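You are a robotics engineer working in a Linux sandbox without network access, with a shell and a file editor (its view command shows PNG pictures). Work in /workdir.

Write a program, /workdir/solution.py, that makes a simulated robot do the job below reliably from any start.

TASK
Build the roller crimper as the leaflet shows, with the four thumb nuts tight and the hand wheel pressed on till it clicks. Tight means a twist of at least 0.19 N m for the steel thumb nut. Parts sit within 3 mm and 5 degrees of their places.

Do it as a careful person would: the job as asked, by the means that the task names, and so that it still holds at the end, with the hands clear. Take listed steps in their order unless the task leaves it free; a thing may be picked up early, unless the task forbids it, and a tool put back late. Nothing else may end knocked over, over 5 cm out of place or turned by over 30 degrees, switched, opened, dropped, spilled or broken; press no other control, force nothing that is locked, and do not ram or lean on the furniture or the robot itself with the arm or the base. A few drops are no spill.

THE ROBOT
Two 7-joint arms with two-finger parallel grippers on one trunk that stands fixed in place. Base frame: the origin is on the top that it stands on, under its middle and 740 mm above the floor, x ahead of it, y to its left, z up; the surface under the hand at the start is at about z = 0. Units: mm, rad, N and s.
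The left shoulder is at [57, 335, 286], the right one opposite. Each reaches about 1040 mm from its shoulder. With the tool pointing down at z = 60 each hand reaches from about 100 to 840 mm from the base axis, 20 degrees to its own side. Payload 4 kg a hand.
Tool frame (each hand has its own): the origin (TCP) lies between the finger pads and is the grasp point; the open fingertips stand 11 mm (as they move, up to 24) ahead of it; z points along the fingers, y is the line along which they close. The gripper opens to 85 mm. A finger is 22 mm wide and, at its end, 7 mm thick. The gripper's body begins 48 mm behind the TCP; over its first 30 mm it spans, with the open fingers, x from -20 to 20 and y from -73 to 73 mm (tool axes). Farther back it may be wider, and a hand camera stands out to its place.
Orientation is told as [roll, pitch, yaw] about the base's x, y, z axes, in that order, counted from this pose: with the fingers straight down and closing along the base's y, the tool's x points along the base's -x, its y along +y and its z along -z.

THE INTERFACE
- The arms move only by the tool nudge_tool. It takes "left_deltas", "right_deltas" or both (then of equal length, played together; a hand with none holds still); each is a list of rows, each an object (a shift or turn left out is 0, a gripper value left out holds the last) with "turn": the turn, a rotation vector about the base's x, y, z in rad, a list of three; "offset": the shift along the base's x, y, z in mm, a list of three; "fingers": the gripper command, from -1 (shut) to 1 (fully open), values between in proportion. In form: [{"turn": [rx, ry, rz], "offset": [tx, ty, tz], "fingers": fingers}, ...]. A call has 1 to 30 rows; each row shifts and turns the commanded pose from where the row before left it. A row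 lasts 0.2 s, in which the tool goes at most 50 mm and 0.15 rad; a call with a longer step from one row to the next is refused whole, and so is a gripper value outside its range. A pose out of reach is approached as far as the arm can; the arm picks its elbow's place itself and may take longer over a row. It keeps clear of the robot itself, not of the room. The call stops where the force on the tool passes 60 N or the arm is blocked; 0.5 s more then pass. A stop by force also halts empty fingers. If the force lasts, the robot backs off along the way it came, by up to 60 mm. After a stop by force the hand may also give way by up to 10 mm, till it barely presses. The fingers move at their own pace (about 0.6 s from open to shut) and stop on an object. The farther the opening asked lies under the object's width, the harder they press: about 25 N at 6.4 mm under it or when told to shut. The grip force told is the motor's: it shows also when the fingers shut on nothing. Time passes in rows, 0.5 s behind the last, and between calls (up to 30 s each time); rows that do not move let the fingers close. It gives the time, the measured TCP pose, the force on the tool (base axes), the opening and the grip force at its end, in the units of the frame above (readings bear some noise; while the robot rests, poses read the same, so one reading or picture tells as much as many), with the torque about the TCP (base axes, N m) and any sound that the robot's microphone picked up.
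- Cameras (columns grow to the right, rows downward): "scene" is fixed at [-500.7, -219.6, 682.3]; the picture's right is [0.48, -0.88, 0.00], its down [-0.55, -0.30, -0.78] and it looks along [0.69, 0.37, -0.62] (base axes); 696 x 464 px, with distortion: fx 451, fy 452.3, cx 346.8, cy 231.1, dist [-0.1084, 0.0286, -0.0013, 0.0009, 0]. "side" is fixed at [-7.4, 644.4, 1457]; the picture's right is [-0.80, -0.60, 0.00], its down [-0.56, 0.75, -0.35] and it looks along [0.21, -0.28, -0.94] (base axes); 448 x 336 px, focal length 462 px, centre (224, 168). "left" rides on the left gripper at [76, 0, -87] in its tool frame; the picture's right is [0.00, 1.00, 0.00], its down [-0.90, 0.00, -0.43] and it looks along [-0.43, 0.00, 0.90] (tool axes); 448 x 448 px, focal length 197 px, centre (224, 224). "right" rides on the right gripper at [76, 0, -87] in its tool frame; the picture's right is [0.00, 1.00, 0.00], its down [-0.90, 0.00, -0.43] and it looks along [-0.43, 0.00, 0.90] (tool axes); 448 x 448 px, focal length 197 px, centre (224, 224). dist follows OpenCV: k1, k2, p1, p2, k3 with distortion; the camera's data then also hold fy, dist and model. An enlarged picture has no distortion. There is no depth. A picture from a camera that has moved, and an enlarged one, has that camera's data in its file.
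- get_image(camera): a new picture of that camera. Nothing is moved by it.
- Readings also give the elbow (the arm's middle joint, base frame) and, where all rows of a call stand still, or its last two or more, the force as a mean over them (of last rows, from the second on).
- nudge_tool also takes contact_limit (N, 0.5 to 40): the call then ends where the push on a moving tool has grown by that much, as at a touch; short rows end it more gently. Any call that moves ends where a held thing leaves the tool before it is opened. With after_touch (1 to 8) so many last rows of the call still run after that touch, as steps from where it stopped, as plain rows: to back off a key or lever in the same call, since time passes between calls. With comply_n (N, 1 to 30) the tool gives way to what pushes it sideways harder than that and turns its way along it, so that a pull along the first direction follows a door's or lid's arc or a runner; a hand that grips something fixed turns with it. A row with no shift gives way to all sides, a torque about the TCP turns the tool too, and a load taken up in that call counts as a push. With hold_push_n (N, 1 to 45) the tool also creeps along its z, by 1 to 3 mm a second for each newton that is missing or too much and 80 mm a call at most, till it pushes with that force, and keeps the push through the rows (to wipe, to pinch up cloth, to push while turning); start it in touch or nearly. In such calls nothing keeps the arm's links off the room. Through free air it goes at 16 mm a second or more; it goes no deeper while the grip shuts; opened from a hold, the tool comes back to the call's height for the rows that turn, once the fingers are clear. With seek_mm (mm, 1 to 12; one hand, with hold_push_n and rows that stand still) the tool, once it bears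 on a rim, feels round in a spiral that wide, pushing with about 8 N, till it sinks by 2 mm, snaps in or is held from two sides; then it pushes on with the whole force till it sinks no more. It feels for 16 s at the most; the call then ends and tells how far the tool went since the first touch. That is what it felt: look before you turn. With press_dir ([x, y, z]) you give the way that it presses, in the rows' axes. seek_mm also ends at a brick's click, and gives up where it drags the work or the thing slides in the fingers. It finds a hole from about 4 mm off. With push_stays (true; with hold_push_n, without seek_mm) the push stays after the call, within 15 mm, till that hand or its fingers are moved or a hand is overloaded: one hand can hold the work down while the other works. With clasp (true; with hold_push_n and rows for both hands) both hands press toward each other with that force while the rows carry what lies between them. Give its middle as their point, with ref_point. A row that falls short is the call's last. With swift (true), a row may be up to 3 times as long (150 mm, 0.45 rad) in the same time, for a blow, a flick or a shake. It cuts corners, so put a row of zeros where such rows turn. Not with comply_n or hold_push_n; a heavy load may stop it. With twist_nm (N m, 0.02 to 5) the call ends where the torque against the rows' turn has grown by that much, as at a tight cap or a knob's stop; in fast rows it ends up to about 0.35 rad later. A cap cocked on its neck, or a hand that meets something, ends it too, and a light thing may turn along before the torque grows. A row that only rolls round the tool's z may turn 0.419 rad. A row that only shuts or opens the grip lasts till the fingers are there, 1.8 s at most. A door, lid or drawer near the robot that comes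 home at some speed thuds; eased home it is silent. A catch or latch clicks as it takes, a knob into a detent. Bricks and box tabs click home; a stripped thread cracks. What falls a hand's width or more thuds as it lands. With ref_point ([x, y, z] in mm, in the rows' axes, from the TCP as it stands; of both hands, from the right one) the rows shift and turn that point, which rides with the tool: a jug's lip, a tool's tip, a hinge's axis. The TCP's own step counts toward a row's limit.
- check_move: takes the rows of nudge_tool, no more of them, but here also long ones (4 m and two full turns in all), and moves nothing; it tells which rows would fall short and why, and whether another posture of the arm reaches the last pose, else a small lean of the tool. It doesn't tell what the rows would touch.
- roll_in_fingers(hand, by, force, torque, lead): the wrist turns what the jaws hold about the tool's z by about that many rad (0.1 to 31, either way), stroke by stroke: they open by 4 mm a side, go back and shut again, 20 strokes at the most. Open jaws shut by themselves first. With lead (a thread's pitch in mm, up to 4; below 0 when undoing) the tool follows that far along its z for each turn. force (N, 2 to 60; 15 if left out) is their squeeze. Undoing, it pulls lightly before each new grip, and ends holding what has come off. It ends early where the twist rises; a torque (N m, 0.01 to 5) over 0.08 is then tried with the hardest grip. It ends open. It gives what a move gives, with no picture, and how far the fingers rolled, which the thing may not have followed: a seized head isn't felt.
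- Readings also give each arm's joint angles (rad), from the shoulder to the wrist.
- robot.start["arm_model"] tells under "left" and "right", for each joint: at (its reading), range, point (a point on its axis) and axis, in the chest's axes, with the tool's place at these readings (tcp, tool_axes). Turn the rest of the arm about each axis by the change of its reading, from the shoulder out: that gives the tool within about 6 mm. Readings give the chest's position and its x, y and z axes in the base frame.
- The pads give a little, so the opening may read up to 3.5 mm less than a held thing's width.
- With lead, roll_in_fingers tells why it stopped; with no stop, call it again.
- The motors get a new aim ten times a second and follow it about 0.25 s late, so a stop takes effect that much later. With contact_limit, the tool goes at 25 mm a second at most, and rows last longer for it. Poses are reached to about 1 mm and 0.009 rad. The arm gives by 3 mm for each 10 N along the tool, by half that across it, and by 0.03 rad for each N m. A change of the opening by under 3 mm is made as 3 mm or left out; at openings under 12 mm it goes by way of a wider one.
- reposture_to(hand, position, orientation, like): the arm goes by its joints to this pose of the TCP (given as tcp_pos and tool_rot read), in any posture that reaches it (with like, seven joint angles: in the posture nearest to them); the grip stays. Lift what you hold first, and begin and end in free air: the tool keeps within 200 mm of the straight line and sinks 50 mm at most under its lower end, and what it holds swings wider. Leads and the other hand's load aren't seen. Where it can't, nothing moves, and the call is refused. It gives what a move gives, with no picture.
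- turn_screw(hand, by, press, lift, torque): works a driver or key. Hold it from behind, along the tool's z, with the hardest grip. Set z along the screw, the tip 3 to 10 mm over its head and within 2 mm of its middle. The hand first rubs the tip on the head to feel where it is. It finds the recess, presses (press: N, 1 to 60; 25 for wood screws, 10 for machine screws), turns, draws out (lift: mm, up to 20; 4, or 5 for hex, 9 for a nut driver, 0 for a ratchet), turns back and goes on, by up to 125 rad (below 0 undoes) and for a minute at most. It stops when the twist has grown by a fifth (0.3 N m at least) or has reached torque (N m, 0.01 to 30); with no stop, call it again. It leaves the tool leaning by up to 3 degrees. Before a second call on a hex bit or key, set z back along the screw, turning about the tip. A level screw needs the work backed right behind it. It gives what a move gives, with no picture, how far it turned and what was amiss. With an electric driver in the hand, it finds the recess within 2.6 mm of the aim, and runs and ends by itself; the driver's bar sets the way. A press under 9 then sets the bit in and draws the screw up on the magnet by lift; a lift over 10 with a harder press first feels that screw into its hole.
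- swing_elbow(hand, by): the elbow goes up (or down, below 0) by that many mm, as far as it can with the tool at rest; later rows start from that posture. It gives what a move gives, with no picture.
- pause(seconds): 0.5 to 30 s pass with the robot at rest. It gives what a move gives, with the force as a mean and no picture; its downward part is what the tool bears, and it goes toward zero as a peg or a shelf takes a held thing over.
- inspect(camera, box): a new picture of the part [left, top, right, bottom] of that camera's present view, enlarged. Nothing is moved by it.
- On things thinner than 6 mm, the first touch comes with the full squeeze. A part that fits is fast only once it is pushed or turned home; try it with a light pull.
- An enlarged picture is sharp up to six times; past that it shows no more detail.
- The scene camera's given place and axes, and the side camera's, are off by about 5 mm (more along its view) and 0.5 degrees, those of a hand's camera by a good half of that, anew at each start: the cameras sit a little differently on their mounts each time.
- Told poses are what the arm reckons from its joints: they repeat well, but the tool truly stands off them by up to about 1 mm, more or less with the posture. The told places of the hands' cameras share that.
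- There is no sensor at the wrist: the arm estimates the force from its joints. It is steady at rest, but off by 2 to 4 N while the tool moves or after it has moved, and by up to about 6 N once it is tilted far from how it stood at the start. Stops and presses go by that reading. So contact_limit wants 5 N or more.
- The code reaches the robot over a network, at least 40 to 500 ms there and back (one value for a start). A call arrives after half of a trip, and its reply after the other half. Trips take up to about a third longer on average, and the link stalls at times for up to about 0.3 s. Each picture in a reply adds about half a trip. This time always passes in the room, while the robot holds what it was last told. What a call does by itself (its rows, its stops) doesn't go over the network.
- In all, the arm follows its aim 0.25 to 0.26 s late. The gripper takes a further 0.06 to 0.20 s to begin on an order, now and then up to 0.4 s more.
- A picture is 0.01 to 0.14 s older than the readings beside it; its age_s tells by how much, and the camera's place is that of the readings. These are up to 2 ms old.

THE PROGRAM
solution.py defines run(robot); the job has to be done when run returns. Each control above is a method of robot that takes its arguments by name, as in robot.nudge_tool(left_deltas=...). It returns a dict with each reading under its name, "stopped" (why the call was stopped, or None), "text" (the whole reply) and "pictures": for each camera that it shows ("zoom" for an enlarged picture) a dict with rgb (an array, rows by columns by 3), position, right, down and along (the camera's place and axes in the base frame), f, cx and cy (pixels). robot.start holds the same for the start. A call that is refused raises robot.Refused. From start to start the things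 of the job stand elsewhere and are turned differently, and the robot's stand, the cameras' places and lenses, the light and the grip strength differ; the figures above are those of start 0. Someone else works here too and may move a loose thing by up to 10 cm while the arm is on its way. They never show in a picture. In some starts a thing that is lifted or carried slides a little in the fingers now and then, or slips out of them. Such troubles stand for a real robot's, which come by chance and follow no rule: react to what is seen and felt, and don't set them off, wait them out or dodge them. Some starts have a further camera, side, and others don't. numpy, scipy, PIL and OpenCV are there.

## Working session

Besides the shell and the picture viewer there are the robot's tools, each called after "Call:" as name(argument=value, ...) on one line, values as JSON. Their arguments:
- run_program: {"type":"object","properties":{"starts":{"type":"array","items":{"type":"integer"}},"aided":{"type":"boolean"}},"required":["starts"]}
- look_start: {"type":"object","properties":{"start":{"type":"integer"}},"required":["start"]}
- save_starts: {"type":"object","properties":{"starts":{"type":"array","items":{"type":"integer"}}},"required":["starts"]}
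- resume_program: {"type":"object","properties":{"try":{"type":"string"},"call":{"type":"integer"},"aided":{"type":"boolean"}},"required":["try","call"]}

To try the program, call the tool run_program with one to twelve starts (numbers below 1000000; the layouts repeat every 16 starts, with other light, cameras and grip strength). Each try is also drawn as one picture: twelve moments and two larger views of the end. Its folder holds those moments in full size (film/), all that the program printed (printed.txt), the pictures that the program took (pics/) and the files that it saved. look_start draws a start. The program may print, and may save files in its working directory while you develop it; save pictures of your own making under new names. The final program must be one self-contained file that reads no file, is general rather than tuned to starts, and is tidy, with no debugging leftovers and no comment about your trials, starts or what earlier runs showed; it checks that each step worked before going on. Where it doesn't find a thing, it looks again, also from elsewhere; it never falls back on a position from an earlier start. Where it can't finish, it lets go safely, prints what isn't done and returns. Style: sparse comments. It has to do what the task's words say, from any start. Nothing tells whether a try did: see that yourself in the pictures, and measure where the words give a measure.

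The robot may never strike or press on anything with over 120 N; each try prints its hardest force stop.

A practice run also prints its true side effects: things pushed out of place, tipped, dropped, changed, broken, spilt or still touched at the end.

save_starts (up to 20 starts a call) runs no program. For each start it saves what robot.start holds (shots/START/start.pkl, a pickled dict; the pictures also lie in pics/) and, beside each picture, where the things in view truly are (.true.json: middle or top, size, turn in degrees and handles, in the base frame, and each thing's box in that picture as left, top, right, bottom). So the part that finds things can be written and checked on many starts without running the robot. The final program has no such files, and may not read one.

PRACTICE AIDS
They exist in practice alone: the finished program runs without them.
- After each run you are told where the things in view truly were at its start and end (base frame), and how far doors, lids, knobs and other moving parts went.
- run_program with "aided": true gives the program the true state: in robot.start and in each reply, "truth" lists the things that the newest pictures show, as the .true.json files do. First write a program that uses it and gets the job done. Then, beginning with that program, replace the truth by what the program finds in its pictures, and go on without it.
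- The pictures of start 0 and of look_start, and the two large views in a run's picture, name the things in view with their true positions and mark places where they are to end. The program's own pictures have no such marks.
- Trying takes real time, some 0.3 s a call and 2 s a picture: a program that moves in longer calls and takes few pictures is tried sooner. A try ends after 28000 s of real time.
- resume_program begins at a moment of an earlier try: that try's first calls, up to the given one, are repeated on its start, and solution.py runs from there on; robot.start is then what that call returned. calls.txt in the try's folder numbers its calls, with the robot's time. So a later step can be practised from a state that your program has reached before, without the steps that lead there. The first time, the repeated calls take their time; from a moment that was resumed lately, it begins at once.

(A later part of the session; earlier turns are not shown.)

```bash
cd /workdir; cat src/10_base.py src/20_parts.py
```

```text
"""Builds the roller crimper of the leaflet with two arms and their hand cameras.

Poses are 4 x 4 matrices in mm. The plate's frame has its origin on the table under the middle of
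the four studs, x toward the hand wheel's end and y toward the leaflet.
"""
import itertools
from dataclasses import dataclass

import cv2
import numpy as np
from scipy.spatial.transform import Rotation

inv = np.linalg.inv
norm = np.linalg.norm
EX, EY, EZ = np.eye(3)


class Trouble(Exception):
    """A step did not work."""


# ---------------------------------------------------------------- geometry

def pose(p=(0, 0, 0), R=np.eye(3)):
    T = np.eye(4)
    T[:3, :3], T[:3, 3] = R, p
    return T


def shift(x=0., y=0., z=0.):
    return pose((x, y, z))


def turn(vector):
    return pose(R=cv2.Rodrigues(np.array(vector, float))[0])


def twist(x):
    return pose(x[:3]) @ turn(x[3:])


def rotvec(T):
    return Rotation.from_matrix(T[:3, :3]).as_rotvec()


def heading(T):
    return np.arctan2(T[1, 0], T[0, 0])


def carry(T, points):
    return np.asarray(points, float) @ T[:3, :3].T + T[:3, 3]


def unit(v):
    return v / np.maximum(norm(v, axis=-1, keepdims=True), 1e-9)


def ramp(v, low, high):
    return np.clip((v - low) / (high - low), 0, 1)


def gap(A, B):
    """Distance and angle between two poses."""
    return norm(A[:3, 3] - B[:3, 3]), norm(rotvec(A @ inv(B)))


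def blend(A, B, k):
    R = turn(k * rotvec(B @ inv(A)))[:3, :3] @ A[:3, :3]
    return pose(A[:3, 3] + k * (B[:3, 3] - A[:3, 3]), R)


def grid(*axes):
    return np.stack(np.meshgrid(*axes, indexing='ij'), -1).reshape(-1, len(axes)).astype(float)


# A solid is (pose, half sizes, radius of the edges along its z): a box or a cylinder.

def box(centre, half, radius=0.):
    return pose(centre), np.array(half, float), radius


def rod(a, b, radius):
    a, b = np.array(a, float), np.array(b, float)
    z = unit(b - a)
    x = unit(np.cross(EY if abs(z[1]) < .9 else EX, z))
    T = pose((a + b) / 2, np.column_stack([x, np.cross(z, x), z]))
    return T, np.array([radius, radius, norm(b - a) / 2]), radius


def moved(T, solids):
    return [(T @ S, half, radius) for S, half, radius in solids]


def distance(solids, points):
    """Signed distance from each point to the nearest solid."""
    nearest = np.full(len(points), 1e3)
    for T, half, radius in solids:
        q = np.abs((points - T[:3, 3]) @ T[:3, :3]) - half
        x, y, z = q[:, 0] + radius, q[:, 1] + radius, q[:, 2]
        side = np.hypot(np.maximum(x, 0), np.maximum(y, 0)) + np.minimum(np.maximum(x, y), 0) - radius
        d = np.hypot(np.maximum(side, 0), np.maximum(z, 0)) + np.minimum(np.maximum(side, z), 0)
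        nearest = np.minimum(nearest, d)
    return nearest


def hidden(solids, eye, points, grow=0.):
    """Which points have a solid between them and the eye."""
    out = np.zeros(len(points), bool)
    for T, half, radius in solids:
        o, d = (eye - T[:3, 3]) @ T[:3, :3], (points - eye) @ T[:3, :3] + 1e-9
        a, b = (-half - grow - o) / d, (half + grow - o) / d
        near, far = np.minimum(a, b), np.maximum(a, b)
        near, far = np.maximum(near.max(1), 0), np.minimum(far.min(1), 1)
        hit = near < far
        if radius:
            k = np.clip(-(d[:, :2] @ o[:2]) / (d[:, :2] ** 2).sum(1), near, far)
            hit &= norm(o[:2] + k[:, None] * d[:, :2], axis=1) < radius + grow
        out |= hit
    return out


def beads(solids):
    """Spheres (x, y, z, r) that fill the solids."""
    out = []
    for T, half, radius in solids:
        r = radius if radius and half[2] > radius / 3 else min(half.min(), 14)
        spans = np.maximum(half - r, 0)
        points = grid(*[np.linspace(-s, s, int(np.ceil(2 * s / max(r, 6) - .15)) + 1) if s > 1 else [0]
                        for s in spans])
        out.append(np.c_[carry(T, points), np.full(len(points), r)])
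    return np.vstack(out) if out else np.zeros((0, 4))


# ---------------------------------------------------------------- the robot's build

DOWN = pose(R=np.diag([-1., 1, -1]))
UPPER_ARM, FOREARM, WRIST = 420.8, 314.3, 309.5
SHOULDERS = {'left': np.array([60, 330, 285.8]), 'right': np.array([60, -330, 285.8])}
JOINT_SIGNS = {'left': np.array([-1, 1, 1, 1, 1, 1, 1]), 'right': np.array([1, 1, -1, 1, -1, 1, -1])}
JOINT_LIMITS = np.array([2.95, 2.1, 3, 2.47, 2, 1.98, 2.8])
LENS = pose((76.4, 0, -86.8), np.column_stack([EY, unit(np.array([-.9028, 0, -.43])),
                                               unit(np.array([-.43, 0, .9028]))]))
FOCAL, PIXELS = 196.6, 448
POST = [rod((0, 0, 0), (0, 0, 92), 49), box((-18, 0, 101), (96, 31, 14)), rod((-82, 0, 88), (-82, 0, 128), 33),
        rod((0, 0, 110), (-170, 0, 730), 19), rod((-168, 0, 720), (-168, 0, 890), 23),
        box((-130, 0, 850), (70, 110, 65))]


def column(side):
    x, y, z = SHOULDERS[side]
    return [rod((x, y, 0), (x, y, z + 45), 47), box((x - 40, y, 45), (18, 30, 45))]


def fingertip(width):
    """How far the fingertips stand ahead of the TCP."""
    return np.interp(width, [0, 17, 30, 42, 53, 64, 75, 85], [24, 24.3, 23.6, 22.4, 20.6, 18.1, 14.8, 11])


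def fingers(width):
    tip, w = fingertip(width), width / 2
    solids = [box((0, 0, -76), (20, 42, 28))]
    for s in (-1, 1):
        solids += [box((0, s * (w + 3.5), tip - 19), (11, 3.5, 19)), box((0, s * (w + 8), tip - 25), (9, 5.5, 19)),
                   box((0, s * (w + 16), tip - 52), (14, 16, 11)),
                   box((0, s * (46 + .13 * width), -68), (14, 19, 24))]
    return solids


def gripper(width):
    return fingers(width) + [
        rod((0, 0, -102), (0, 0, -178), 38), box((-42, 0, -101), (13, 13, 19)), box((80, 0, -99), (19, 14, 19)),
        box((52, 0, -114), (16, 9, 9)), rod((0, 0, -140), (0, 0, -355), 46), box((52, 0, -172), (28, 46, 24))]


def joints(side, T):
    """Joint angles for a tool pose with the elbow up, or None out of reach."""
    w = T[:3, 3] - WRIST * T[:3, 2] - SHOULDERS[side]
    bend = (w @ w - UPPER_ARM ** 2 - FOREARM ** 2) / (2 * UPPER_ARM * FOREARM)
    if abs(bend) > .95:
        return None
    q1, q4 = np.arctan2(w[1], w[0]), np.arccos(bend)
    q2 = np.arctan2(norm(w[:2]), w[2]) - np.arctan2(FOREARM * np.sin(q4), UPPER_ARM + FOREARM * bend)
    M = inv(turn(q1 * EZ) @ turn((q2 + q4) * EY)) @ T
    s = 1 if M[0, 2] >= 0 else -1
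    return np.array([q1, q2, 0, q4, np.arctan2(s * M[1, 2], s * M[0, 2]), s * np.arccos(np.clip(M[2, 2], -1, 1)),
                     np.arctan2(-s * M[2, 1], s * M[2, 0])])


def in_reach(q):
    return q is not None and (np.abs(q) <= JOINT_LIMITS).all()


def chain(side, q):
    """Elbow and tool pose at these joint angles."""
    A = pose(SHOULDERS[side]) @ turn(q[0] * EZ) @ turn(q[1] * EY) @ turn(q[2] * EZ) @ shift(z=UPPER_ARM)
    B = A @ turn(q[3] * EY) @ shift(z=FOREARM) @ turn(q[4] * EZ) @ turn(q[5] * EY)
    return A[:3, 3], B @ turn((q[6] + np.pi) * EZ) @ shift(z=WRIST)


def links(side, elbow, T):
    wrist = T[:3, 3] - WRIST * T[:3, 2]
    return [rod(SHOULDERS[side], elbow + 45 * unit(elbow - SHOULDERS[side]), 55), rod(elbow, wrist, 50)]


# ---------------------------------------------------------------- the kit

PLATE_TOP, STUD_TOP, PIN_TOP = 8., 120., 22.
STUDS = [(x, y) for x in (-122, 122) for y in (-25, 25)]
PINS = [(-70, -54), (70, -54), (-50, 45), (50, 45)]
PLATE = [box((0, 0, PLATE_TOP / 2), (145, 75, PLATE_TOP / 2))] + \
        [rod((x, y, 0), (x, y, STUD_TOP), 3) for x, y in STUDS] + [rod((x, y, 0), (x, y, PIN_TOP), 3) for x, y in PINS]
LEAFLET_SIZE, LEAFLET_SLOPE = (420, 297), np.radians(60)


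@dataclass(frozen=True)
class Kind:
    """A kind of part, about its middle: x is the length or the lying axis, z is up as it is fitted."""
    name: str
    count: int
    form: str
    size: tuple
    colour: str
    rest: float
    holes: tuple = ()
    bore: float = 3.6

    @property
    def half(self):
        return np.array(self.size) / 2

    def solids(self):
        x, y, z = self.half
        if self.form == 'bar':
            return [box((0, 0, 0), self.half)]
        if self.form == 'ring':
            return [rod((0, 0, -z), (0, 0, z), x)]
        return [rod((a, 0, 0), (b, 0, 0), r) for a, b, r in self.sections()]

    def sections(self):
        x, y, _ = self.half
        if self.form == 'wheel':
            return [(-x, x, y)]
        shaft = [(x, 141, 5), (141, 148, 8), (148, 156, 4.5)] if self.colour == 'gold' else [(x, 136, 5)]
        return [(-x, x, y), (-136, -x, 5)] + shaft


LOWER = Kind('lower bearing block', 2, 'bar', (70, 18, 26), 'black', 13, (-25, 25))
DOUBLE = Kind('double bearing block', 2, 'bar', (70, 18, 30), 'white', 15, (-25, 25))
CAP = Kind('bearing cap', 2, 'bar', (70, 18, 28), 'red', 14, (-25, 25))
TABLE = Kind('feed table', 1, 'bar', (200, 36, 40), 'wood', 20, (-70, 70))
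STOP = Kind('depth stop', 1, 'bar', (160, 18, 52), 'blue', 26, (-50, 50))
BUSH = Kind('spring bush', 4, 'ring', (16, 16, 16), 'yellow', 8, (0,))
NUT = Kind('thumb nut', 4, 'ring', (25, 25, 14), 'steel', 7, (0,))
PLAIN = Kind('plain roller', 1, 'roller', (222, 30.5, 30.5), 'steel', 23.3)
DRIVE = Kind('drive roller', 1, 'roller', (222, 30.5, 30.5), 'gold', 23.3)
WHEEL = Kind('hand wheel', 1, 'wheel', (25, 50, 50), 'black', 29)
KINDS = [DRIVE, PLAIN, TABLE, STOP, WHEEL, DOUBLE, LOWER, CAP, NUT, BUSH]
```

```bash
cd /workdir; cat src/30_vision.py src/40_find.py
```

```text
# ---------------------------------------------------------------- pictures and outlines

def tints(rgb):
    """Redness, blueness and brightness, all as logarithms."""
    r, g, b = np.moveaxis(np.log(rgb + 8), -1, 0)
    return np.stack([r - g, b - g, g], -1)


def table_tint(pictures):
    t = np.vstack([tints(p['rgb'][::3, ::3].astype(np.float32)).reshape(-1, 3) for p in pictures])
    brown = (t[:, 0] > .11) & (t[:, 0] < .4) & (t[:, 1] > -.42) & (t[:, 1] < -.05) & (t[:, 2] > 4.1)
    return np.median(t[brown] if brown.sum() > 200 else t, 0)


class View:
    """A picture with its camera; blind lists the solids that are known to stand in the way."""

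    def __init__(self, picture, table, mount=np.eye(4), blind=()):
        self.rgb = np.asarray(picture['rgb'], np.float32)
        axes = np.column_stack([picture['right'], picture['down'], picture['along']])
        self.told = pose(picture['position'], Rotation.from_matrix(axes).as_matrix())
        self.pose = self.told @ mount
        self.f = picture['f']
        self.centre = np.array([picture['cx'], picture['cy']]) - .5
        self.bulge = picture.get('dist', (0, 0))[:2]
        self.size = np.array(self.rgb.shape[1::-1])
        self.table, self.blind, self.maps = table, list(blind), {}

    @property
    def eye(self):
        return self.pose[:3, 3]

    def project(self, points, camera=None):
        T = self.pose if camera is None else camera
        d = (points - T[:3, 3]) @ T[:3, :3]
        xy = d[..., :2] / np.maximum(d[..., 2:], 1e-2)
        if self.bulge[0]:
            r = np.minimum((xy ** 2).sum(-1, keepdims=True), 2)
            xy = xy * (1 + self.bulge[0] * r + self.bulge[1] * r * r)
        return self.centre + self.f * xy

    def on_level(self, uv, z):
        d = np.concatenate([(uv - self.centre) / self.f, np.ones_like(uv[..., :1])], -1) @ self.pose[:3, :3].T
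        return self.eye + d * (z - self.eye[2]) / np.minimum(d[..., 2:], -1e-3)

    def scale(self, point):
        """Pixels to the millimetre at this point."""
        return self.f / max((point - self.eye) @ self.pose[:3, 2], 1)

    def sees(self, points, grow=.5):
        uv = self.project(points)
        return ((uv > 2) & (uv < self.size - 3)).all(-1) & ~hidden(self.blind, self.eye, points, grow)

    def sample(self, image, uv):
        flat = np.clip(uv, -9, 9999).astype(np.float32).reshape(-1, 2)
        rows = np.pad(flat, ((0, -len(flat) % 256), (0, 0))).reshape(-1, 256, 2)
        out = cv2.remap(image, rows, None, cv2.INTER_LINEAR, borderMode=cv2.BORDER_REPLICATE)
        return out.reshape(-1, *image.shape[2:])[:len(flat)].reshape(*uv.shape[:-1], *image.shape[2:])

    def colour(self, name):
        """How much each pixel has this colour, from 0 to 1."""
        if not self.maps:
            self.tint = tints(cv2.GaussianBlur(self.rgb, (0, 0), .8)) - self.table.astype(np.float32)
            a, b, light = np.moveaxis(self.tint, -1, 0)
            grey = ramp(-a, .06, .13) * ramp(a, -.4, -.32) * ramp(b, -.14, -.04)
            warm = ramp(a, -.33, -.25) * ramp(a, .3, .2)
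            self.maps = {
                'table': ramp(np.abs(a), .1, .06) * ramp(np.abs(b), .15, .1),
                'green': ramp(-a, .28, .36) * ramp(np.abs(b - .04), .24, .16),
                'red': ramp(a, .18, .36), 'blue': ramp(-a, .25, .4) * ramp(b, .25, .4),
                'yellow': ramp(-b, .14, .32) * warm, 'gold': ramp(-b, .1, .3) * warm,
                'wood': ramp(-b, .07, .15) * ramp(-b, .75, .55) * warm,
                'mark': ramp(-b, .1, .25) * ramp(light, .1, .3),
                'steel': grey, 'white': grey * ramp(light, -.3, -.05),
                'black': np.maximum(grey * ramp(-light, -.15, .05), ramp(-light, .6, .8) * ramp(a, .12, .04))}
        return self.maps[name]

    def shows(self, name, points):
        """The colour's share at each point, zero where the point is not in view."""
        return self.sample(self.colour(name), self.project(points)) * self.sees(points)


class Outline:
    """Points along edges. tone is the colour step expected from their left to their right, if any."""

    def __init__(self):
        self.pieces = []

    def add(self, points, tangents, tone=(0, 0, 0), weight=1., keep=True):
        n = len(points)
        rows = np.c_[points, np.broadcast_to(tangents, (n, 3)), np.tile(tone, (n, 1)), np.full(n, weight)]
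        self.pieces.append(rows[np.broadcast_to(keep, n)])

    def line(self, a, b, step, trim=1.5, **options):
        a, b = np.array(a, float), np.array(b, float)
        length = norm(b - a)
        k = np.linspace(trim, length - trim, max(int(length / step), 2))[:, None]
        self.add(a + k * unit(b - a), unit(b - a), **options)

    def ring(self, centre, axis, radius, count, facing=None, **options):
        """A circle, anticlockwise about axis; with facing, only the side that is turned toward that eye."""
        u = unit(np.cross(axis, EY))
        angles = np.arange(count)[:, None] * 2 * np.pi / count
        out = np.cos(angles) * u + np.sin(angles) * np.cross(axis, u)
        points = centre + radius * out
        keep = True if facing is None else (unit(facing - points) * out).sum(1) > .15
        self.add(points, np.cross(axis, out), keep=keep, **options)

    def flanks(self, a, b, radius, eye, step, **options):
        """The two lines that bound a cylinder as seen from eye."""
        a, b = np.array(a, float), np.array(b, float)
        axis = unit(b - a)
        toward = eye - a - axis * (axis @ (eye - a))
        if norm(toward) > 1.5 * radius:
            k = radius / norm(toward)
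            for s in (-1, 1):
                out = radius * (k * unit(toward) + s * np.sqrt(1 - k * k) * np.cross(axis, unit(toward)))
                self.line(a + out, b + out, step, **options)

    def placed(self, T, view):
        """Points, tangents, tones and weights of what the view can see with the model at T."""
        rows = np.vstack(self.pieces)
        rows = rows[view.sees(carry(T, rows[:, :3]))]
        return rows[:, :3], rows[:, 3:6], rows[:, 6:9], rows[:, 9]


BRIGHTER = (.58, .58, .58)


def plate_outline(eye):
    out = Outline()
    corners = np.array([(-144.6, -74.7), (144.6, -74.7), (144.6, 74.7), (-144.6, 74.7)])
    for a, b in zip(corners, np.roll(corners, -1, 0)):
        a, b = np.r_[a, PLATE_TOP], np.r_[b, PLATE_TOP]
        if (eye - a) @ np.cross(unit(b - a), EZ) < 5:
            out.line(a, b, 5, 3, tone=(.7, -.7, 0))
    for x in (-30, 0, 30):
        corners = np.array([(x - 9.25, -70.1, PLATE_TOP), (x + 9.25, -70.1, PLATE_TOP), (x, -47.5, PLATE_TOP)])
        for a, b in zip(corners, np.roll(corners, -1, 0)):
            out.line(a, b, 3, 3, tone=(-.85, -.5, 0), weight=1.01)
    for x, y in PINS:
        out.ring(np.array([x, y, PIN_TOP]), EZ, 3.05, 10, tone=(-.9, -.2, -.4), weight=.5)
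    return out


def part_outline(kind, eye):
    out, half = Outline(), kind.half
    if kind.form == 'bar':
        for along, (j, k) in enumerate([(1, 2), (0, 2), (0, 1)]):
            for sj, sk in itertools.product((-1, 1), repeat=2):
                a = -half.copy()
                a[j], a[k] = sj * half[j], sk * half[k]
                b = a + np.eye(3)[along] * kind.size[along]
                sight = unit(eye - (a + b) / 2)
                low, high = sorted([sj * sight[j], sk * sight[k]])
                if high > 0 and not 0 < low < .1:
                    out.line(a, b, max(kind.size[along] / 30, 2), weight=1. if low <= 0 else .7)
    elif kind.form == 'ring':
        side = 1 if eye[2] > 0 else -1
        face = abs(eye[2]) > half[2] + .1 * norm(eye)
        out.ring(side * half[2] * EZ, EZ, half[0] - (.4 if kind is NUT else 0), 48, None if face else eye)
        out.ring(-side * half[2] * EZ, EZ, half[0], 32, eye, weight=.3)
        out.flanks(-half[2] * EZ, half[2] * EZ, half[0], eye, 2, weight=.3 if face else 1.)
    else:
        for a, b, radius in kind.sections():
            out.flanks(a * EX, b * EX, radius, eye, max((b - a) / 40, 2))
            for x, s in ((a, -1), (b, 1)):
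                if radius > 5 or abs(x) in (136, 156):
                    out.ring(x * EX, EX, radius, int(2 * radius) + 12, None if s * (eye[0] - x) > 10 else eye)
        if kind is WHEEL and abs(eye[0]) > half[0] + .15 * norm(eye):
            side = np.sign(eye[0])
            out.ring(side * half[0] * EX, EX, 12 if side > 0 else 6, 32, weight=2.)
    side = 1 if eye[2] > 0 else -1
    if abs(eye[2]) > half[2] + .2 * norm(eye):
        for x in kind.holes:
            out.ring(np.array([x, 0, side * half[2]]), side * EZ, kind.bore, 20, tone=BRIGHTER, weight=1.5)
    return out


def normals(view, points, tangents, camera=None):
    uv = view.project(points, camera)
    t = unit(view.project(points + .05 * tangents, camera) - uv)
    return uv, np.stack([-t[..., 1], t[..., 0]], -1)


def steps_across(view, uv, n, tones, reach):
    """Where the picture has an edge near each point: offset along n in pixels, and its strength."""
    s = np.arange(-np.ceil(reach) - 3, np.ceil(reach) + 3.1, .5)
    across = uv[:, None] + s[:, None] * n[:, None]
    along = (n[:, ::-1] * [1, -1])[:, None]
    strip = sum(view.sample(view.rgb, across + k * along) for k in (-1.3, 0, 1.3)) / 3
    step, s = strip[:, 4:] - strip[:, :-4], s[2:-2]
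    strength = np.where(tones.any(1)[:, None], np.einsum('nsc,nc->ns', step, tones), norm(step, axis=2))
    best = (strength * (1 - .6 * (s / (reach + 2)) ** 2))[:, 4:-4].argmax(1) + 4
    near = np.take_along_axis(strength, best[:, None] + np.arange(-4, 5), 1)
    share = np.maximum(near - .5 * near[:, 4:5], 0) + 1e-9
    peaked = near[:, 4] >= .9 * near.max(1)
    return s[best] + share @ np.arange(-2, 2.1, .5) / share.sum(1), near[:, 4] * peaked


def edge_equations(view, outline, place, x, reach, free=None):
    """Normal equations that draw an outline onto the picture's edges; place(x) is (model, camera)."""
    T, camera = place(x)
    points, tangents, tones, weights = outline(carry(inv(T), camera[:3, 3])).placed(T, view)
    if len(points) < 8:
        return np.zeros((len(x), len(x))), np.zeros(len(x)), np.zeros(0), weights[:0]
    uv, n = normals(view, carry(T, points), tangents @ T[:3, :3].T, camera)
    offset, strength = steps_across(view, uv, n, tones, reach)
    J = np.zeros((len(uv), len(x)))
    for j in range(len(x)) if free is None else free:
        T, camera = place(x + 1e-4 * np.eye(len(x))[j])
        J[:, j] = ((view.project(carry(T, points), camera) - uv) * n).sum(1) / 1e-4
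    trust = ramp(strength, 3, 14)
    w = weights * trust / (1 + (offset / (.3 * reach + .15)) ** 2) ** 1.5 / .6 ** 2
    return J.T @ (w[:, None] * J), J.T @ (w * offset), ramp(strength, 4, 8) * (np.abs(offset) < 1.5), weights


def fit(views, outline, T, spread, reach):
    """Refines a pose in its own frame, held back by spread; also gives the share of edges that were met."""
    x, stiffness = np.zeros(6), np.diag(1 / np.array(spread, float) ** 2)
    for k in (1, 1, .7, .5, .3, .2, .1, .1, 0, 0):
        A, b, met, weights = stiffness.copy(), -stiffness @ x, [], []
        for view in views:
            pixels = max(k * reach * view.scale(T[:3, 3]), 1.5)
            a, c, m, w = edge_equations(view, outline, lambda y: (T @ twist(y), view.pose), x, pixels)
            A, b, met, weights = A + a, b + c, np.r_[met, m], np.r_[weights, w]
        x += np.linalg.solve(A, b)
    return T @ twist(x), met @ weights / max(weights.sum(), 25)


# ---------------------------------------------------------------- finding things

def find_plate(views):
    """The plate's rough pose from any pictures, or None."""
    cell, xs, ys = 4, np.arange(-200, 900, 4), np.arange(-700, 700, 4)
    points = np.c_[grid(xs, ys), np.full(len(xs) * len(ys), PLATE_TOP)]
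    green = sum(v.shows('green', points) for v in views)
    brown = sum(v.shows('table', points) for v in views)
    evidence = ((green - brown) / np.maximum(green + brown, 1)).reshape(len(xs), -1).astype(np.float32)
    offsets = np.abs(grid(*[np.arange(-190, 191, cell)] * 2)), grid(*[np.arange(-190, 191, cell)] * 2)
    best = (0, None)
    for yaw in np.radians(np.arange(0, 180, 2)):
        beyond = (np.abs(offsets[1] @ turn(yaw * EZ)[:2, :2]) - [145, 75]).max(1)
        kernel = (beyond < 0) / (beyond < 0).sum() - ((beyond > 0) & (beyond < 24)) / 3000
        score = cv2.matchTemplate(evidence, kernel.reshape(96, 96).astype(np.float32), cv2.TM_CCORR)
        i, j = np.unravel_index(score.argmax(), score.shape)
        if score[i, j] > best[0]:
            best = score[i, j], shift(xs[i] + 190, ys[j] + 190) @ turn(yaw * EZ)
    if best[0] < .6:
        return None
    marks = grid(np.arange(-46, 47, 2), np.arange(-74, -40, 2), [PLATE_TOP])
    options = [best[1], best[1] @ turn(np.pi * EZ)]
    yellow = [sum(v.shows('mark', carry(T, marks)).mean() for v in views) for T in options]
    return options[np.argmax(yellow)] if max(yellow) > max(.05, 2 * min(yellow)) else None


def calibrate(views, plate, level=True):
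    """Fits the plate and the camera's place on its mount to several views of one hand."""
    x = np.zeros(9 + 6 * len(views))
    spread = np.r_[15, 15, .08, [3] * 3, [.007] * 3, np.tile([.35] * 3 + [.001] * 3, len(views))]
    stiffness = np.diag(1 / spread ** 2)
    for reach in (6, 6, 4, 3, 2, 1, .6, 0, 0):
        A, b, shares = stiffness.copy(), -stiffness @ x, []
        for i, view in enumerate(views):
            own = slice(9 + 6 * i, 15 + 6 * i)
            a, c, met, weights = edge_equations(
                view, plate_outline,
                lambda y: (plate @ shift(y[0], y[1]) @ turn(y[2] * EZ), view.told @ twist(y[3:9] + y[own])),
                x, max(reach * view.scale(plate[:3, 3]), 1.5), [*range(9), *range(own.start, own.stop)])
            A, b = A + a, b + c
            shares.append(met @ weights / max(weights.sum(), 60))
        x += np.linalg.solve(A, b)
    return plate @ shift(x[0], x[1]) @ turn(x[2] * EZ), twist(x[3:9]), np.median(shares)


def find_leaflet(views, plate):
    """Pose of the middle of the leaflet's lower edge, or None."""
    w = LEAFLET_SIZE[0] / 2
    up = np.array([0, np.cos(LEAFLET_SLOPE), np.sin(LEAFLET_SLOPE)])
    along, rise = np.linspace(6 - w, w - 6, 21), np.linspace(8, 100, 8)
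    paper = np.array([x * EX + 7 * up for x in along] + [s * (w - 6) * EX + r * up for s in (-1, 1) for r in rise])
    around = np.array([(x, -7, 0) for x in along] + [s * (w + 7) * EX + r * up for s in (-1, 1) for r in rise])

    def scores(options):
        total, seen = 0, 1e-3
        for view in views:
            inner, outer = (np.vstack([carry(T, p) for T in options]) for p in (paper, around))
            both = view.sees(inner) & view.sees(outer)
            step = view.sample(view.colour('white'), view.project(inner)) - \
                view.sample(view.colour('white'), view.project(outer))
            total = total + (step * both).reshape(len(options), -1).sum(1)
            seen = seen + both.reshape(len(options), -1).sum(1)
        return total / np.maximum(seen, 30)

    best = plate @ shift(y=190)
    for x, y, yaw in ((np.arange(-100, 101, 12), np.arange(-80, 81, 7), np.arange(-.12, .13, .04)),
                      (np.arange(-15, 16, 3), np.arange(-8, 9, 2), np.arange(-.03, .04, .01))):
        options = [best @ shift(a, b) @ turn(c * EZ) for a, b, c in grid(x, y, yaw)]
        found = scores(options)
        best = options[found.argmax()]
    return best if found.max() > .3 else None


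def leaflet_solids(T):
    w, h = LEAFLET_SIZE
    return moved(T @ turn(LEAFLET_SLOPE * EX), [box((0, h / 2, -100), (w / 2 + 3, h / 2 + 3, 104))])
```

```bash
cd /workdir; cat tmp/devbot.py tmp/dev.py tmp/m.py tmp/t1.py; cat solution.py
```

```text
import numpy as np, cv2, pickle
from scipy.spatial.transform import Rotation
DOWN=np.diag([-1.,1,-1])
def rz(a): c,s=np.cos(a),np.sin(a); return np.array([[c,-s,0],[s,c,0],[0,0,1.]])
def ry(a): c,s=np.cos(a),np.sin(a); return np.array([[c,0,s],[0,1.,0],[-s,0,c]])
SH={'left':np.array([60,330,285.8]),'right':np.array([60,-330,285.8])}
SG={'left':np.array([-1,1,1,1,1,1,1]),'right':np.array([1,1,-1,1,-1,1,-1])}
U,F,H=420.8,314.3,309.5
def ik(h,p,R):
    w=p-H*R[:,2]-SH[h]; a=np.arctan2(w[1],w[0]); r=np.hypot(w[0],w[1]); d=np.hypot(r,w[2])
    q4=np.arccos((d*d-U*U-F*F)/(2*U*F)); q2=np.arctan2(r,w[2])-np.arctan2(F*np.sin(q4),U+F*np.cos(q4))
    M=(rz(a)@ry(q2+q4)).T@R
    q6=np.arccos(M[2,2]); q5=np.arctan2(M[1,2],M[0,2]); q7=np.arctan2(-M[2,1],M[2,0])
    return np.array([a,q2,0,q4,q5,q6,q7])
def fk(h,q):
    A=rz(q[0])@ry(q[1]); B=A@rz(q[2])@ry(q[3]); R=B@rz(q[4])@ry(q[5])@rz(q[6]+np.pi)
    return SH[h]+U*A[:,2]+F*B[:,2]+H*R[:,2],R
class Bot:
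    def __init__(s,robot): s.r=robot; s.st=dict(robot.start); s.log=[]
    def pose(s,h): return np.array(s.st[h+'_tcp_pos']),Rotation.from_euler('xyz',s.st[h+'_tool_rot']).as_matrix()@DOWN
    def show(s,h,r,tag=''):
        s.st.update(r); print(tag,h,r['time_s'],(r['stopped'] or '')[:60],r[h+'_tcp_pos'],r[h+'_tool_rot'],r[h+'_joint angles'],'F',r[h+'_wrist_force'],r[h+'_grip_width'],r[h+'_grip_force']); return r
    def nd(s,h,rows,**k): return s.show(h,s.r.nudge_tool(**{h+'_deltas':rows},**k))
    def go(s,h,p,R):
        if np.isscalar(R): R=rz(R)@DOWN
        p=np.array(p,float); a=ik(h,*s.pose(h)); b=ik(h,p,R)
        for n in range(1,90):
            P=[fk(h,a+(b-a)*i/n) for i in range(n+1)]
            rows=[dict(offset=list(B[0]-A[0]),turn=list(Rotation.from_matrix(B[1]@A[1].T).as_rotvec())) for A,B in zip(P,P[1:])]
            if max(np.linalg.norm(r['offset']) for r in rows)<45 and max(np.linalg.norm(r['turn']) for r in rows)<.145: break
        for i in range(0,len(rows),30): r=s.nd(h,rows[i:i+30])
        return r
    def rp(s,h,p,R):
        if np.isscalar(R): R=rz(R)@DOWN
        p=np.array(p,float)
        return s.show(h,s.r.reposture_to(hand=h,position=list(p),orientation=list(Rotation.from_matrix(R@DOWN).as_euler('xyz')),like=list(ik(h,p,R)*SG[h])),'rp')
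    def zoom(s,cam,P,half,tag=''):
        if cam in SH:
            p,R=s.pose(cam); c=dict(position=p+R@[76.5,0,-87],right=R[:,1],down=R@[-.903,0,-.43],along=R@[-.43,0,.903],f=196.6,cx=224,cy=224); W=Hh=448
        else: c=s.r.start['pictures'][cam]; Hh,W=c['rgb'].shape[:2]
        d=np.array(P)-c['position']; w=d@c['along']
        u=c['cx']+c['f']*(d@c['right'])/w; v=c['cy']+c['f']*(d@c['down'])/w
        k=min(max(37,half*c['f']/w),Hh/2); u=np.clip(u,k,W-k); v=np.clip(v,k,Hh-k)
        r=s.r.inspect(camera=cam,box=[int(u-k),int(v-k),int(u+k),int(v+k)])
        z=r['pictures']['zoom']; s.log.append(dict(z,cam=cam,tag=tag,st={k:v for k,v in s.st.items() if k.startswith(('left','right'))})); return z
    def save(s): pickle.dump(s.log,open('log.pkl','wb'))
import numpy as np,cv2,json,pickle
def load(path):
    c=json.load(open(path[:-4]+'.json')); c={k:(np.array(v) if isinstance(v,list) else v) for k,v in c.items()}
    c['rgb']=cv2.imread(path)[...,::-1].copy(); return c
def proj(c,P):
    d=np.asarray(P,float)-c['position']; w=d@c['along']; x=d@c['right']/w; y=d@c['down']/w
    if 'dist' in c:
        k1,k2,p1,p2,k3=c['dist']; r=x*x+y*y; g=1+k1*r+k2*r*r+k3*r**3
        x,y=x*g+2*p1*x*y+p2*(r+2*x*x),y*g+p1*(r+2*y*y)+2*p2*x*y
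    u=c['cx']+c['f']*x; v=c['cy']+c.get('fy',c['f'])*y
    return np.stack([np.where(w>0,u,-1e4),np.where(w>0,v,-1e4)],-1)
def ray(c,u,v):
    d=c['along']+c['right']*(u-c['cx'])/c['f']+c['down']*(v-c['cy'])/c.get('fy',c['f']); return d
def onz(c,u,v,z):
    d=ray(c,u,v); return c['position']+d*(z-c['position'][2])/d[2]
def ortho(c,x0,x1,y0,y1,z,s):
    X,Y=np.meshgrid(np.arange(x1,x0,-s),np.arange(y1,y0,-s),indexing='ij')
    uv=proj(c,np.stack([X,Y,X*0+z],-1)).astype(np.float32)-.5
    return cv2.remap(c['rgb'],uv[...,0],uv[...,1],cv2.INTER_LINEAR)
def plane(z,o,ea,eb,ra,rb,k,grid,gamma=.7):
    """rectify picture z on plane o+a*ea+b*eb; b up"""
    A,B=np.meshgrid(np.arange(ra[0],ra[1],1/k),np.arange(rb[1],rb[0],-1/k))
    P=np.array(o,float)+A[...,None]*np.array(ea,float)+B[...,None]*np.array(eb,float)
    uv=proj(z,P).astype(np.float32)-.5
    im=cv2.remap(z['rgb'],uv[...,0],uv[...,1],cv2.INTER_CUBIC); im=(255*(im/255.)**gamma).astype(np.uint8); g=im.copy()
    for a in np.arange(np.ceil(ra[0]/grid)*grid,ra[1],grid):
        u=int((a-ra[0])*k); cv2.line(g,(u,0),(u,9999),(0,0,255) if a else (255,0,0),1)
    for b in np.arange(np.ceil(rb[0]/grid)*grid,rb[1],grid):
        v=int((rb[1]-b)*k); cv2.line(g,(0,v),(9999,v),(0,0,255) if b else (255,0,0),1)
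    im=cv2.addWeighted(im,.65,g,.35,0)
    for a in np.arange(np.ceil(ra[0]/grid)*grid,ra[1],grid): cv2.putText(im,str(int(a)),(int((a-ra[0])*k)+1,10),0,.33,(255,0,0))
    for b in np.arange(np.ceil(rb[0]/grid)*grid,rb[1],grid): cv2.putText(im,str(int(b)),(0,int((rb[1]-b)*k)-2),0,.33,(255,0,0))
    return im
def show(ims,cols=None,name='tmp/a.png'):
    cols=cols or len(ims); rows=[ims[i:i+cols] for i in range(0,len(ims),cols)]
    rows=[np.hstack([np.pad(m,((0,max(q.shape[0] for q in r)-m.shape[0]),(0,2),(0,0))) for m in r]) for r in rows]
    cv2.imwrite('/workdir/'+name,np.vstack([np.pad(r,((0,2),(0,max(q.shape[1] for q in rows)-r.shape[1]),(0,0))) for r in rows])[...,::-1])
def shot(i,cam): return pickle.load(open(f'/workdir/shots/{i}/start.pkl','rb'))['pictures'][cam]
import cv2,numpy as np,sys,glob
# usage: m.py out cols size files...
out,cols,size=sys.argv[1],int(sys.argv[2]),int(sys.argv[3])
ims=[]
for f in sys.argv[4:]:
    im=cv2.imread(f); s=size/max(im.shape[:2]); im=cv2.resize(im,None,fx=s,fy=s,interpolation=cv2.INTER_AREA if s<1 else cv2.INTER_CUBIC)
    c=np.zeros((size,size,3),np.uint8); c[:im.shape[0],:im.shape[1]]=im[:size,:size]
    cv2.putText(c,f.split('/')[-1][:-4],(4,14),0,.45,(255,0,255),1); ims.append(c)
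while len(ims)%cols: ims.append(ims[0]*0)
cv2.imwrite(out,np.vstack([np.hstack(ims[i:i+cols]) for i in range(0,len(ims),cols)]))
import sys,time; sys.path.insert(0,'tmp')
from dev import *
exec(''.join(open(f).read() for f in ('src/10_base.py','src/20_parts.py','src/30_vision.py','src/40_find.py')))
np.set_printoptions(suppress=True,precision=2,linewidth=150)
for i in range(36):
    s=pickle.load(open(f'shots/{i}/start.pkl','rb')); t=time.time(); V=[]
    arms={h:pose(s[h+'_tcp_pos'],Rotation.from_euler('xyz',s[h+'_tool_rot']).as_matrix())@DOWN for h in SHOULDERS}
    for c,p in s['pictures'].items():
        bl=POST+sum([column(h)+links(h,np.array(s[h+'_elbow']),arms[h])+moved(arms[h],fingers(85) if c==h else gripper(85)) for h in arms],[])
        V.append(View(p,table_tint([p]),blind=[b for b in bl if distance([b],p['position'][None])[0]>0]))
    P=find_plate(V); t1=time.time()
    if P is None: print(i,None); continue
    L=find_leaflet(V,P)
    pts=np.c_[grid(np.arange(-900,900,10),np.arange(-700,700,10))]; pts=np.c_[pts,0*pts[:,0]]
    m=sum(v.shows('table',carry(P,pts))>.5 for v in V).reshape(180,140)>0
    px=m[:,45:95].mean(1); py=m[30:150].mean(0)
    ex=np.where(px>.25)[0]; ey=np.where(py>.15)[0]
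    print(i,P[:2,3],np.degrees(heading(P)).round(),None if L is None else ((inv(P)@L)[:2,3].round(),np.degrees(heading(inv(P)@L)).round(1)),ex[[0,-1]]*10-900,ey[[0,-1]]*10-700,round(t1-t,1),round(time.time()-t1,1))
import numpy as np, cv2, pickle
from scipy.spatial.transform import Rotation
DOWN=np.diag([-1.,1,-1])
def rz(a): c,s=np.cos(a),np.sin(a); return np.array([[c,-s,0],[s,c,0],[0,0,1.]])
def ry(a): c,s=np.cos(a),np.sin(a); return np.array([[c,0,s],[0,1.,0],[-s,0,c]])
SH={'left':np.array([60,330,285.8]),'right':np.array([60,-330,285.8])}
SG={'left':np.array([-1,1,1,1,1,1,1]),'right':np.array([1,1,-1,1,-1,1,-1])}
U,F,H=420.8,314.3,309.5
def ik(h,p,R):
    w=p-H*R[:,2]-SH[h]; a=np.arctan2(w[1],w[0]); r=np.hypot(w[0],w[1]); d=np.hypot(r,w[2])
    q4=np.arccos((d*d-U*U-F*F)/(2*U*F)); q2=np.arctan2(r,w[2])-np.arctan2(F*np.sin(q4),U+F*np.cos(q4))
    M=(rz(a)@ry(q2+q4)).T@R
    q6=np.arccos(M[2,2]); q5=np.arctan2(M[1,2],M[0,2]); q7=np.arctan2(-M[2,1],M[2,0])
    return np.array([a,q2,0,q4,q5,q6,q7])
def fk(h,q):
    A=rz(q[0])@ry(q[1]); B=A@rz(q[2])@ry(q[3]); R=B@rz(q[4])@ry(q[5])@rz(q[6]+np.pi)
    return SH[h]+U*A[:,2]+F*B[:,2]+H*R[:,2],R
class Bot:
    def __init__(s,robot): s.r=robot; s.st=dict(robot.start); s.log=[]
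    def pose(s,h): return np.array(s.st[h+'_tcp_pos']),Rotation.from_euler('xyz',s.st[h+'_tool_rot']).as_matrix()@DOWN
    def show(s,h,r,tag=''):
        s.st.update(r); print(tag,h,r['time_s'],(r['stopped'] or '')[:60],r[h+'_tcp_pos'],r[h+'_tool_rot'],r[h+'_joint angles'],'F',r[h+'_wrist_force'],r[h+'_grip_width'],r[h+'_grip_force']); return r
    def nd(s,h,rows,**k): return s.show(h,s.r.nudge_tool(**{h+'_deltas':rows},**k))
    def go(s,h,p,R):
        if np.isscalar(R): R=rz(R)@DOWN
        p=np.array(p,float); a=ik(h,*s.pose(h)); b=ik(h,p,R)
        for n in range(1,90):
            P=[fk(h,a+(b-a)*i/n) for i in range(n+1)]
            rows=[dict(offset=list(B[0]-A[0]),turn=list(Rotation.from_matrix(B[1]@A[1].T).as_rotvec())) for A,B in zip(P,P[1:])]
            if max(np.linalg.norm(r['offset']) for r in rows)<45 and max(np.linalg.norm(r['turn']) for r in rows)<.145: break
        for i in range(0,len(rows),30): r=s.nd(h,rows[i:i+30])
        return r
    def rp(s,h,p,R):
        if np.isscalar(R): R=rz(R)@DOWN
        p=np.array(p,float)
        return s.show(h,s.r.reposture_to(hand=h,position=list(p),orientation=list(Rotation.from_matrix(R@DOWN).as_euler('xyz')),like=list(ik(h,p,R)*SG[h])),'rp')
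    def zoom(s,cam,P,half,tag=''):
        if cam in SH:
            p,R=s.pose(cam); c=dict(position=p+R@[76.5,0,-87],right=R[:,1],down=R@[-.903,0,-.43],along=R@[-.43,0,.903],f=196.6,cx=224,cy=224); W=Hh=448
        else: c=s.r.start['pictures'][cam]; Hh,W=c['rgb'].shape[:2]
        d=np.array(P)-c['position']; w=d@c['along']
        u=c['cx']+c['f']*(d@c['right'])/w; v=c['cy']+c['f']*(d@c['down'])/w
        k=min(max(37,half*c['f']/w),Hh/2); u=np.clip(u,k,W-k); v=np.clip(v,k,Hh-k)
        r=s.r.inspect(camera=cam,box=[int(u-k),int(v-k),int(u+k),int(v+k)])
        z=r['pictures']['zoom']; s.log.append(dict(z,cam=cam,tag=tag,st={k:v for k,v in s.st.items() if k.startswith(('left','right'))})); return z
    def save(s): pickle.dump(s.log,open('log.pkl','wb'))
def run(robot):
    b=Bot(robot); C=np.array([325,95,8.])
    for h,park in (('right',[150,-650,330]),('left',[150,650,330])):
        b.rp(h,SH[h]*[1,1,0]+[330,0,330],1.57 if h=='left' else -1.57)
        b.go(h,park,-2.5 if h=='left' else 2.5)
    for h,park,a in (('right',[150,-650,330],1.0),('left',[150,650,330],-.72)):
        for d,sp in (([0,0,200],.6),([0,0,200],2.2),([0,0,200],4.0),([0,0,200],5.6),([-50,60,260],4.7),([30,-60,170],1.57)):
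            b.go(h,C*[1,1,0]+d,a+sp)
            b.zoom(h,C,170,'plate')
            if d[2]==200:
                for e in (-1,1): b.zoom(h,C+[0,e*110,50],85,'end')
        b.go(h,park,-2.5 if h=='left' else 2.5)
    cam=robot.start['pictures']['scene']['position']; P=np.array([380,-330,300.]); a=np.arctan2(*(P-cam)[1::-1])
    b.go('right',P,a)
    for f in (1,0,-.5,-1):
        b.nd('right',[dict(fingers=f)]); b.zoom('scene',P+[0,0,50],100,'front')
    b.zoom('scene',P+[0,0,150],200,'front')
    b.go('right',P,a+1.57)
    b.zoom('scene',P+[0,0,50],110,'side');b.zoom('scene',P+[0,0,150],200,'side')
    b.save()
```

View /workdir/start0/pics/000_scene.png

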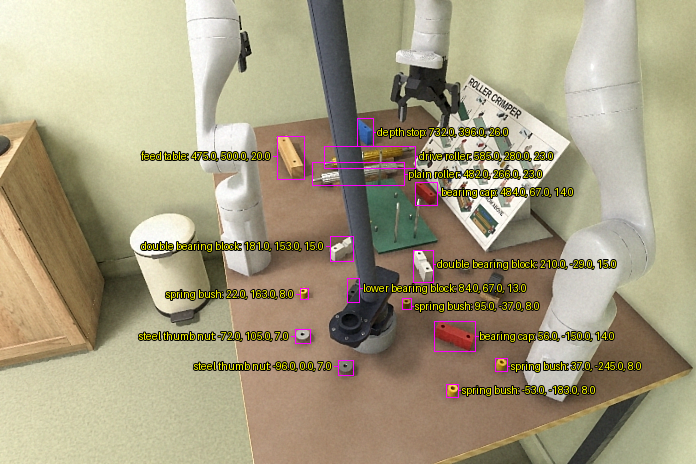

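```bash
cd /workdir; ls runs/004_start1/pics | head -100; ls runs/004_start1; cat shots/1/pics/*scene*.true.json | head -c 5000; ls shots/1 shots/1/pics
```

```text
000_left.json
000_left.png
000_right.json
000_right.png
000_scene.json
000_scene.png
000_side.json
000_side.png
004_left.json
004_left.png
005_zoom.json
005_zoom.png
006_zoom.json
006_zoom.png
007_zoom.json
007_zoom.png
008_zoom.json
008_zoom.png
009_zoom.json
009_zoom.png
010_zoom.json
010_zoom.png
012_left.json
012_left.png
013_zoom.json
013_zoom.png
014_zoom.json
014_zoom.png
015_zoom.json
015_zoom.png
018_left.json
018_left.png
019_zoom.json
019_zoom.png
020_zoom.json
020_zoom.png
021_zoom.json
021_zoom.png
022_zoom.json
022_zoom.png
023_zoom.json
023_zoom.png
025_left.json
025_left.png
026_zoom.json
026_zoom.png
027_zoom.json
027_zoom.png
030_right.json
030_right.png
031_zoom.json
031_zoom.png
032_zoom.json
032_zoom.png
033_zoom.json
033_zoom.png
034_zoom.json
034_zoom.png
036_right.json
036_right.png
037_zoom.json
037_zoom.png
041_right.json
041_right.png
042_zoom.json
042_zoom.png
046_right.json
046_right.png
047_zoom.json
047_zoom.png
049_right.json
049_right.png
050_zoom.json
050_zoom.png
051_zoom.json
051_zoom.png
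calls.txt
film
film.png
pics
printed.txt
solution.py
{"time_s": 0.0, "things": [{"name": "lower bearing block", "centre": [493.0, 192.0, 13.0], "size": [18.0, 70.0, 26.0], "yaw": -171.0, "tilt": 0, "foot_top_z": [0.0, 26.0], "box": [407, 159, 423, 185]}, {"name": "lower bearing block", "centre": [487.0, -26.0, 13.0], "size": [18.0, 70.0, 26.0], "yaw": -2.0, "tilt": 0, "foot_top_z": [0.0, 26.0], "box": [419, 216, 433, 247]}, {"name": "plain roller", "centre": [364.0, 346.0, 23.0], "size": [29.0, 29.0, 272.0], "yaw": -86.0, "tilt": 90, "foot_top_z": [9.0, 38.0], "box": [308, 128, 410, 145]}, {"name": "double bearing block", "centre": [160.0, -135.0, 15.0], "size": [18.0, 70.0, 30.0], "yaw": 165.0, "tilt": 0, "foot_top_z": [0.0, 30.0], "box": [257, 254, 280, 291]}, {"name": "double bearing block", "centre": [173.0, 96.0, 15.0], "size": [18.0, 70.0, 30.0], "yaw": 105.0, "tilt": 0, "foot_top_z": [0.0, 30.0], "box": [267, 188, 299, 208]}, {"name": "drive roller", "centre": [432.0, 420.0, 23.0], "size": [29.0, 29.0, 292.0], "yaw": -87.0, "tilt": 90, "foot_top_z": [9.0, 38.0], "box": [330, 115, 434, 130]}, {"name": "bearing cap", "centre": [95.0, -236.0, 14.0], "size": [18.0, 70.0, 28.0], "yaw": 163.0, "tilt": 0, "foot_top_z": [0.0, 28.0], "box": [217, 294, 242, 335]}, {"name": "bearing cap", "centre": [412.0, -176.0, 14.0], "size": [18.0, 70.0, 28.0], "yaw": 1.0, "tilt": 0, "foot_top_z": [0.0, 28.0], "box": [391, 267, 407, 304]}, {"name": "spring bush", "centre": [410.0, -81.0, 8.0], "size": [16.0, 16.0, 16.0], "yaw": 32.0, "tilt": 0, "foot_top_z": [0.0, 16.0], "box": [389, 247, 397, 257]}, {"name": "spring bush", "centre": [221.0, -267.0, 8.0], "size": [16.0, 16.0, 16.0], "yaw": 122.0, "tilt": 0, "foot_top_z": [0.0, 16.0], "box": [292, 322, 302, 335]}, {"name": "spring bush",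 "centre": [491.0, 61.0, 8.0], "size": [16.0, 16.0, 16.0], "yaw": 50.0, "tilt": 0, "foot_top_z": [0.0, 16.0], "box": [417, 202, 425, 213]}, {"name": "spring bush", "centre": [508.0, -356.0, 8.0], "size": [16.0, 16.0, 16.0], "yaw": 9.0, "tilt": 0, "foot_top_z": [0.0, 16.0], "box": [461, 360, 473, 373]}, {"name": "feed table", "centre": [349.0, 525.0, 20.0], "size": [200.0, 36.0, 40.0], "yaw": 179.0, "tilt": 0, "foot_top_z": [0.0, 40.0], "box": [317, 96, 385, 115]}, {"name": "depth stop", "centre": [487.0, 658.0, 26.0], "size": [160.0, 18.0, 52.0], "yaw": 18.0, "tilt": 0, "foot_top_z": [0.0, 52.0], "box": [368, 71, 418, 96]}, {"name": "steel thumb nut", "centre": [310.0, -255.0, 7.0], "size": [25.0, 25.0, 14.0], "yaw": 159.0, "tilt": 0, "foot_top_z": [0.0, 14.0], "box": [340, 314, 355, 329]}, {"name": "steel thumb nut", "centre": [432.0, -382.0, 7.0], "size": [25.0, 25.0, 14.0], "yaw": -37.0, "tilt": 0, "foot_top_z": [0.0, 14.0], "box": [416, 373, 432, 390]}]}shots/1:
pics
start.pkl

shots/1/pics:
000_left.json
000_left.png
000_left.true.json
000_right.json
000_right.png
000_right.true.json
000_scene.json
000_scene.png
000_scene.true.json
000_side.json
000_side.png
000_side.true.json
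```

```bash
cd /workdir; python3 tmp/m.py tmp/a.png 6 300 runs/004_start1/pics/*zoom.png runs/004_start1/pics/004_left.png runs/004_start1/pics/030_right.png
```

```text
(no output)
```

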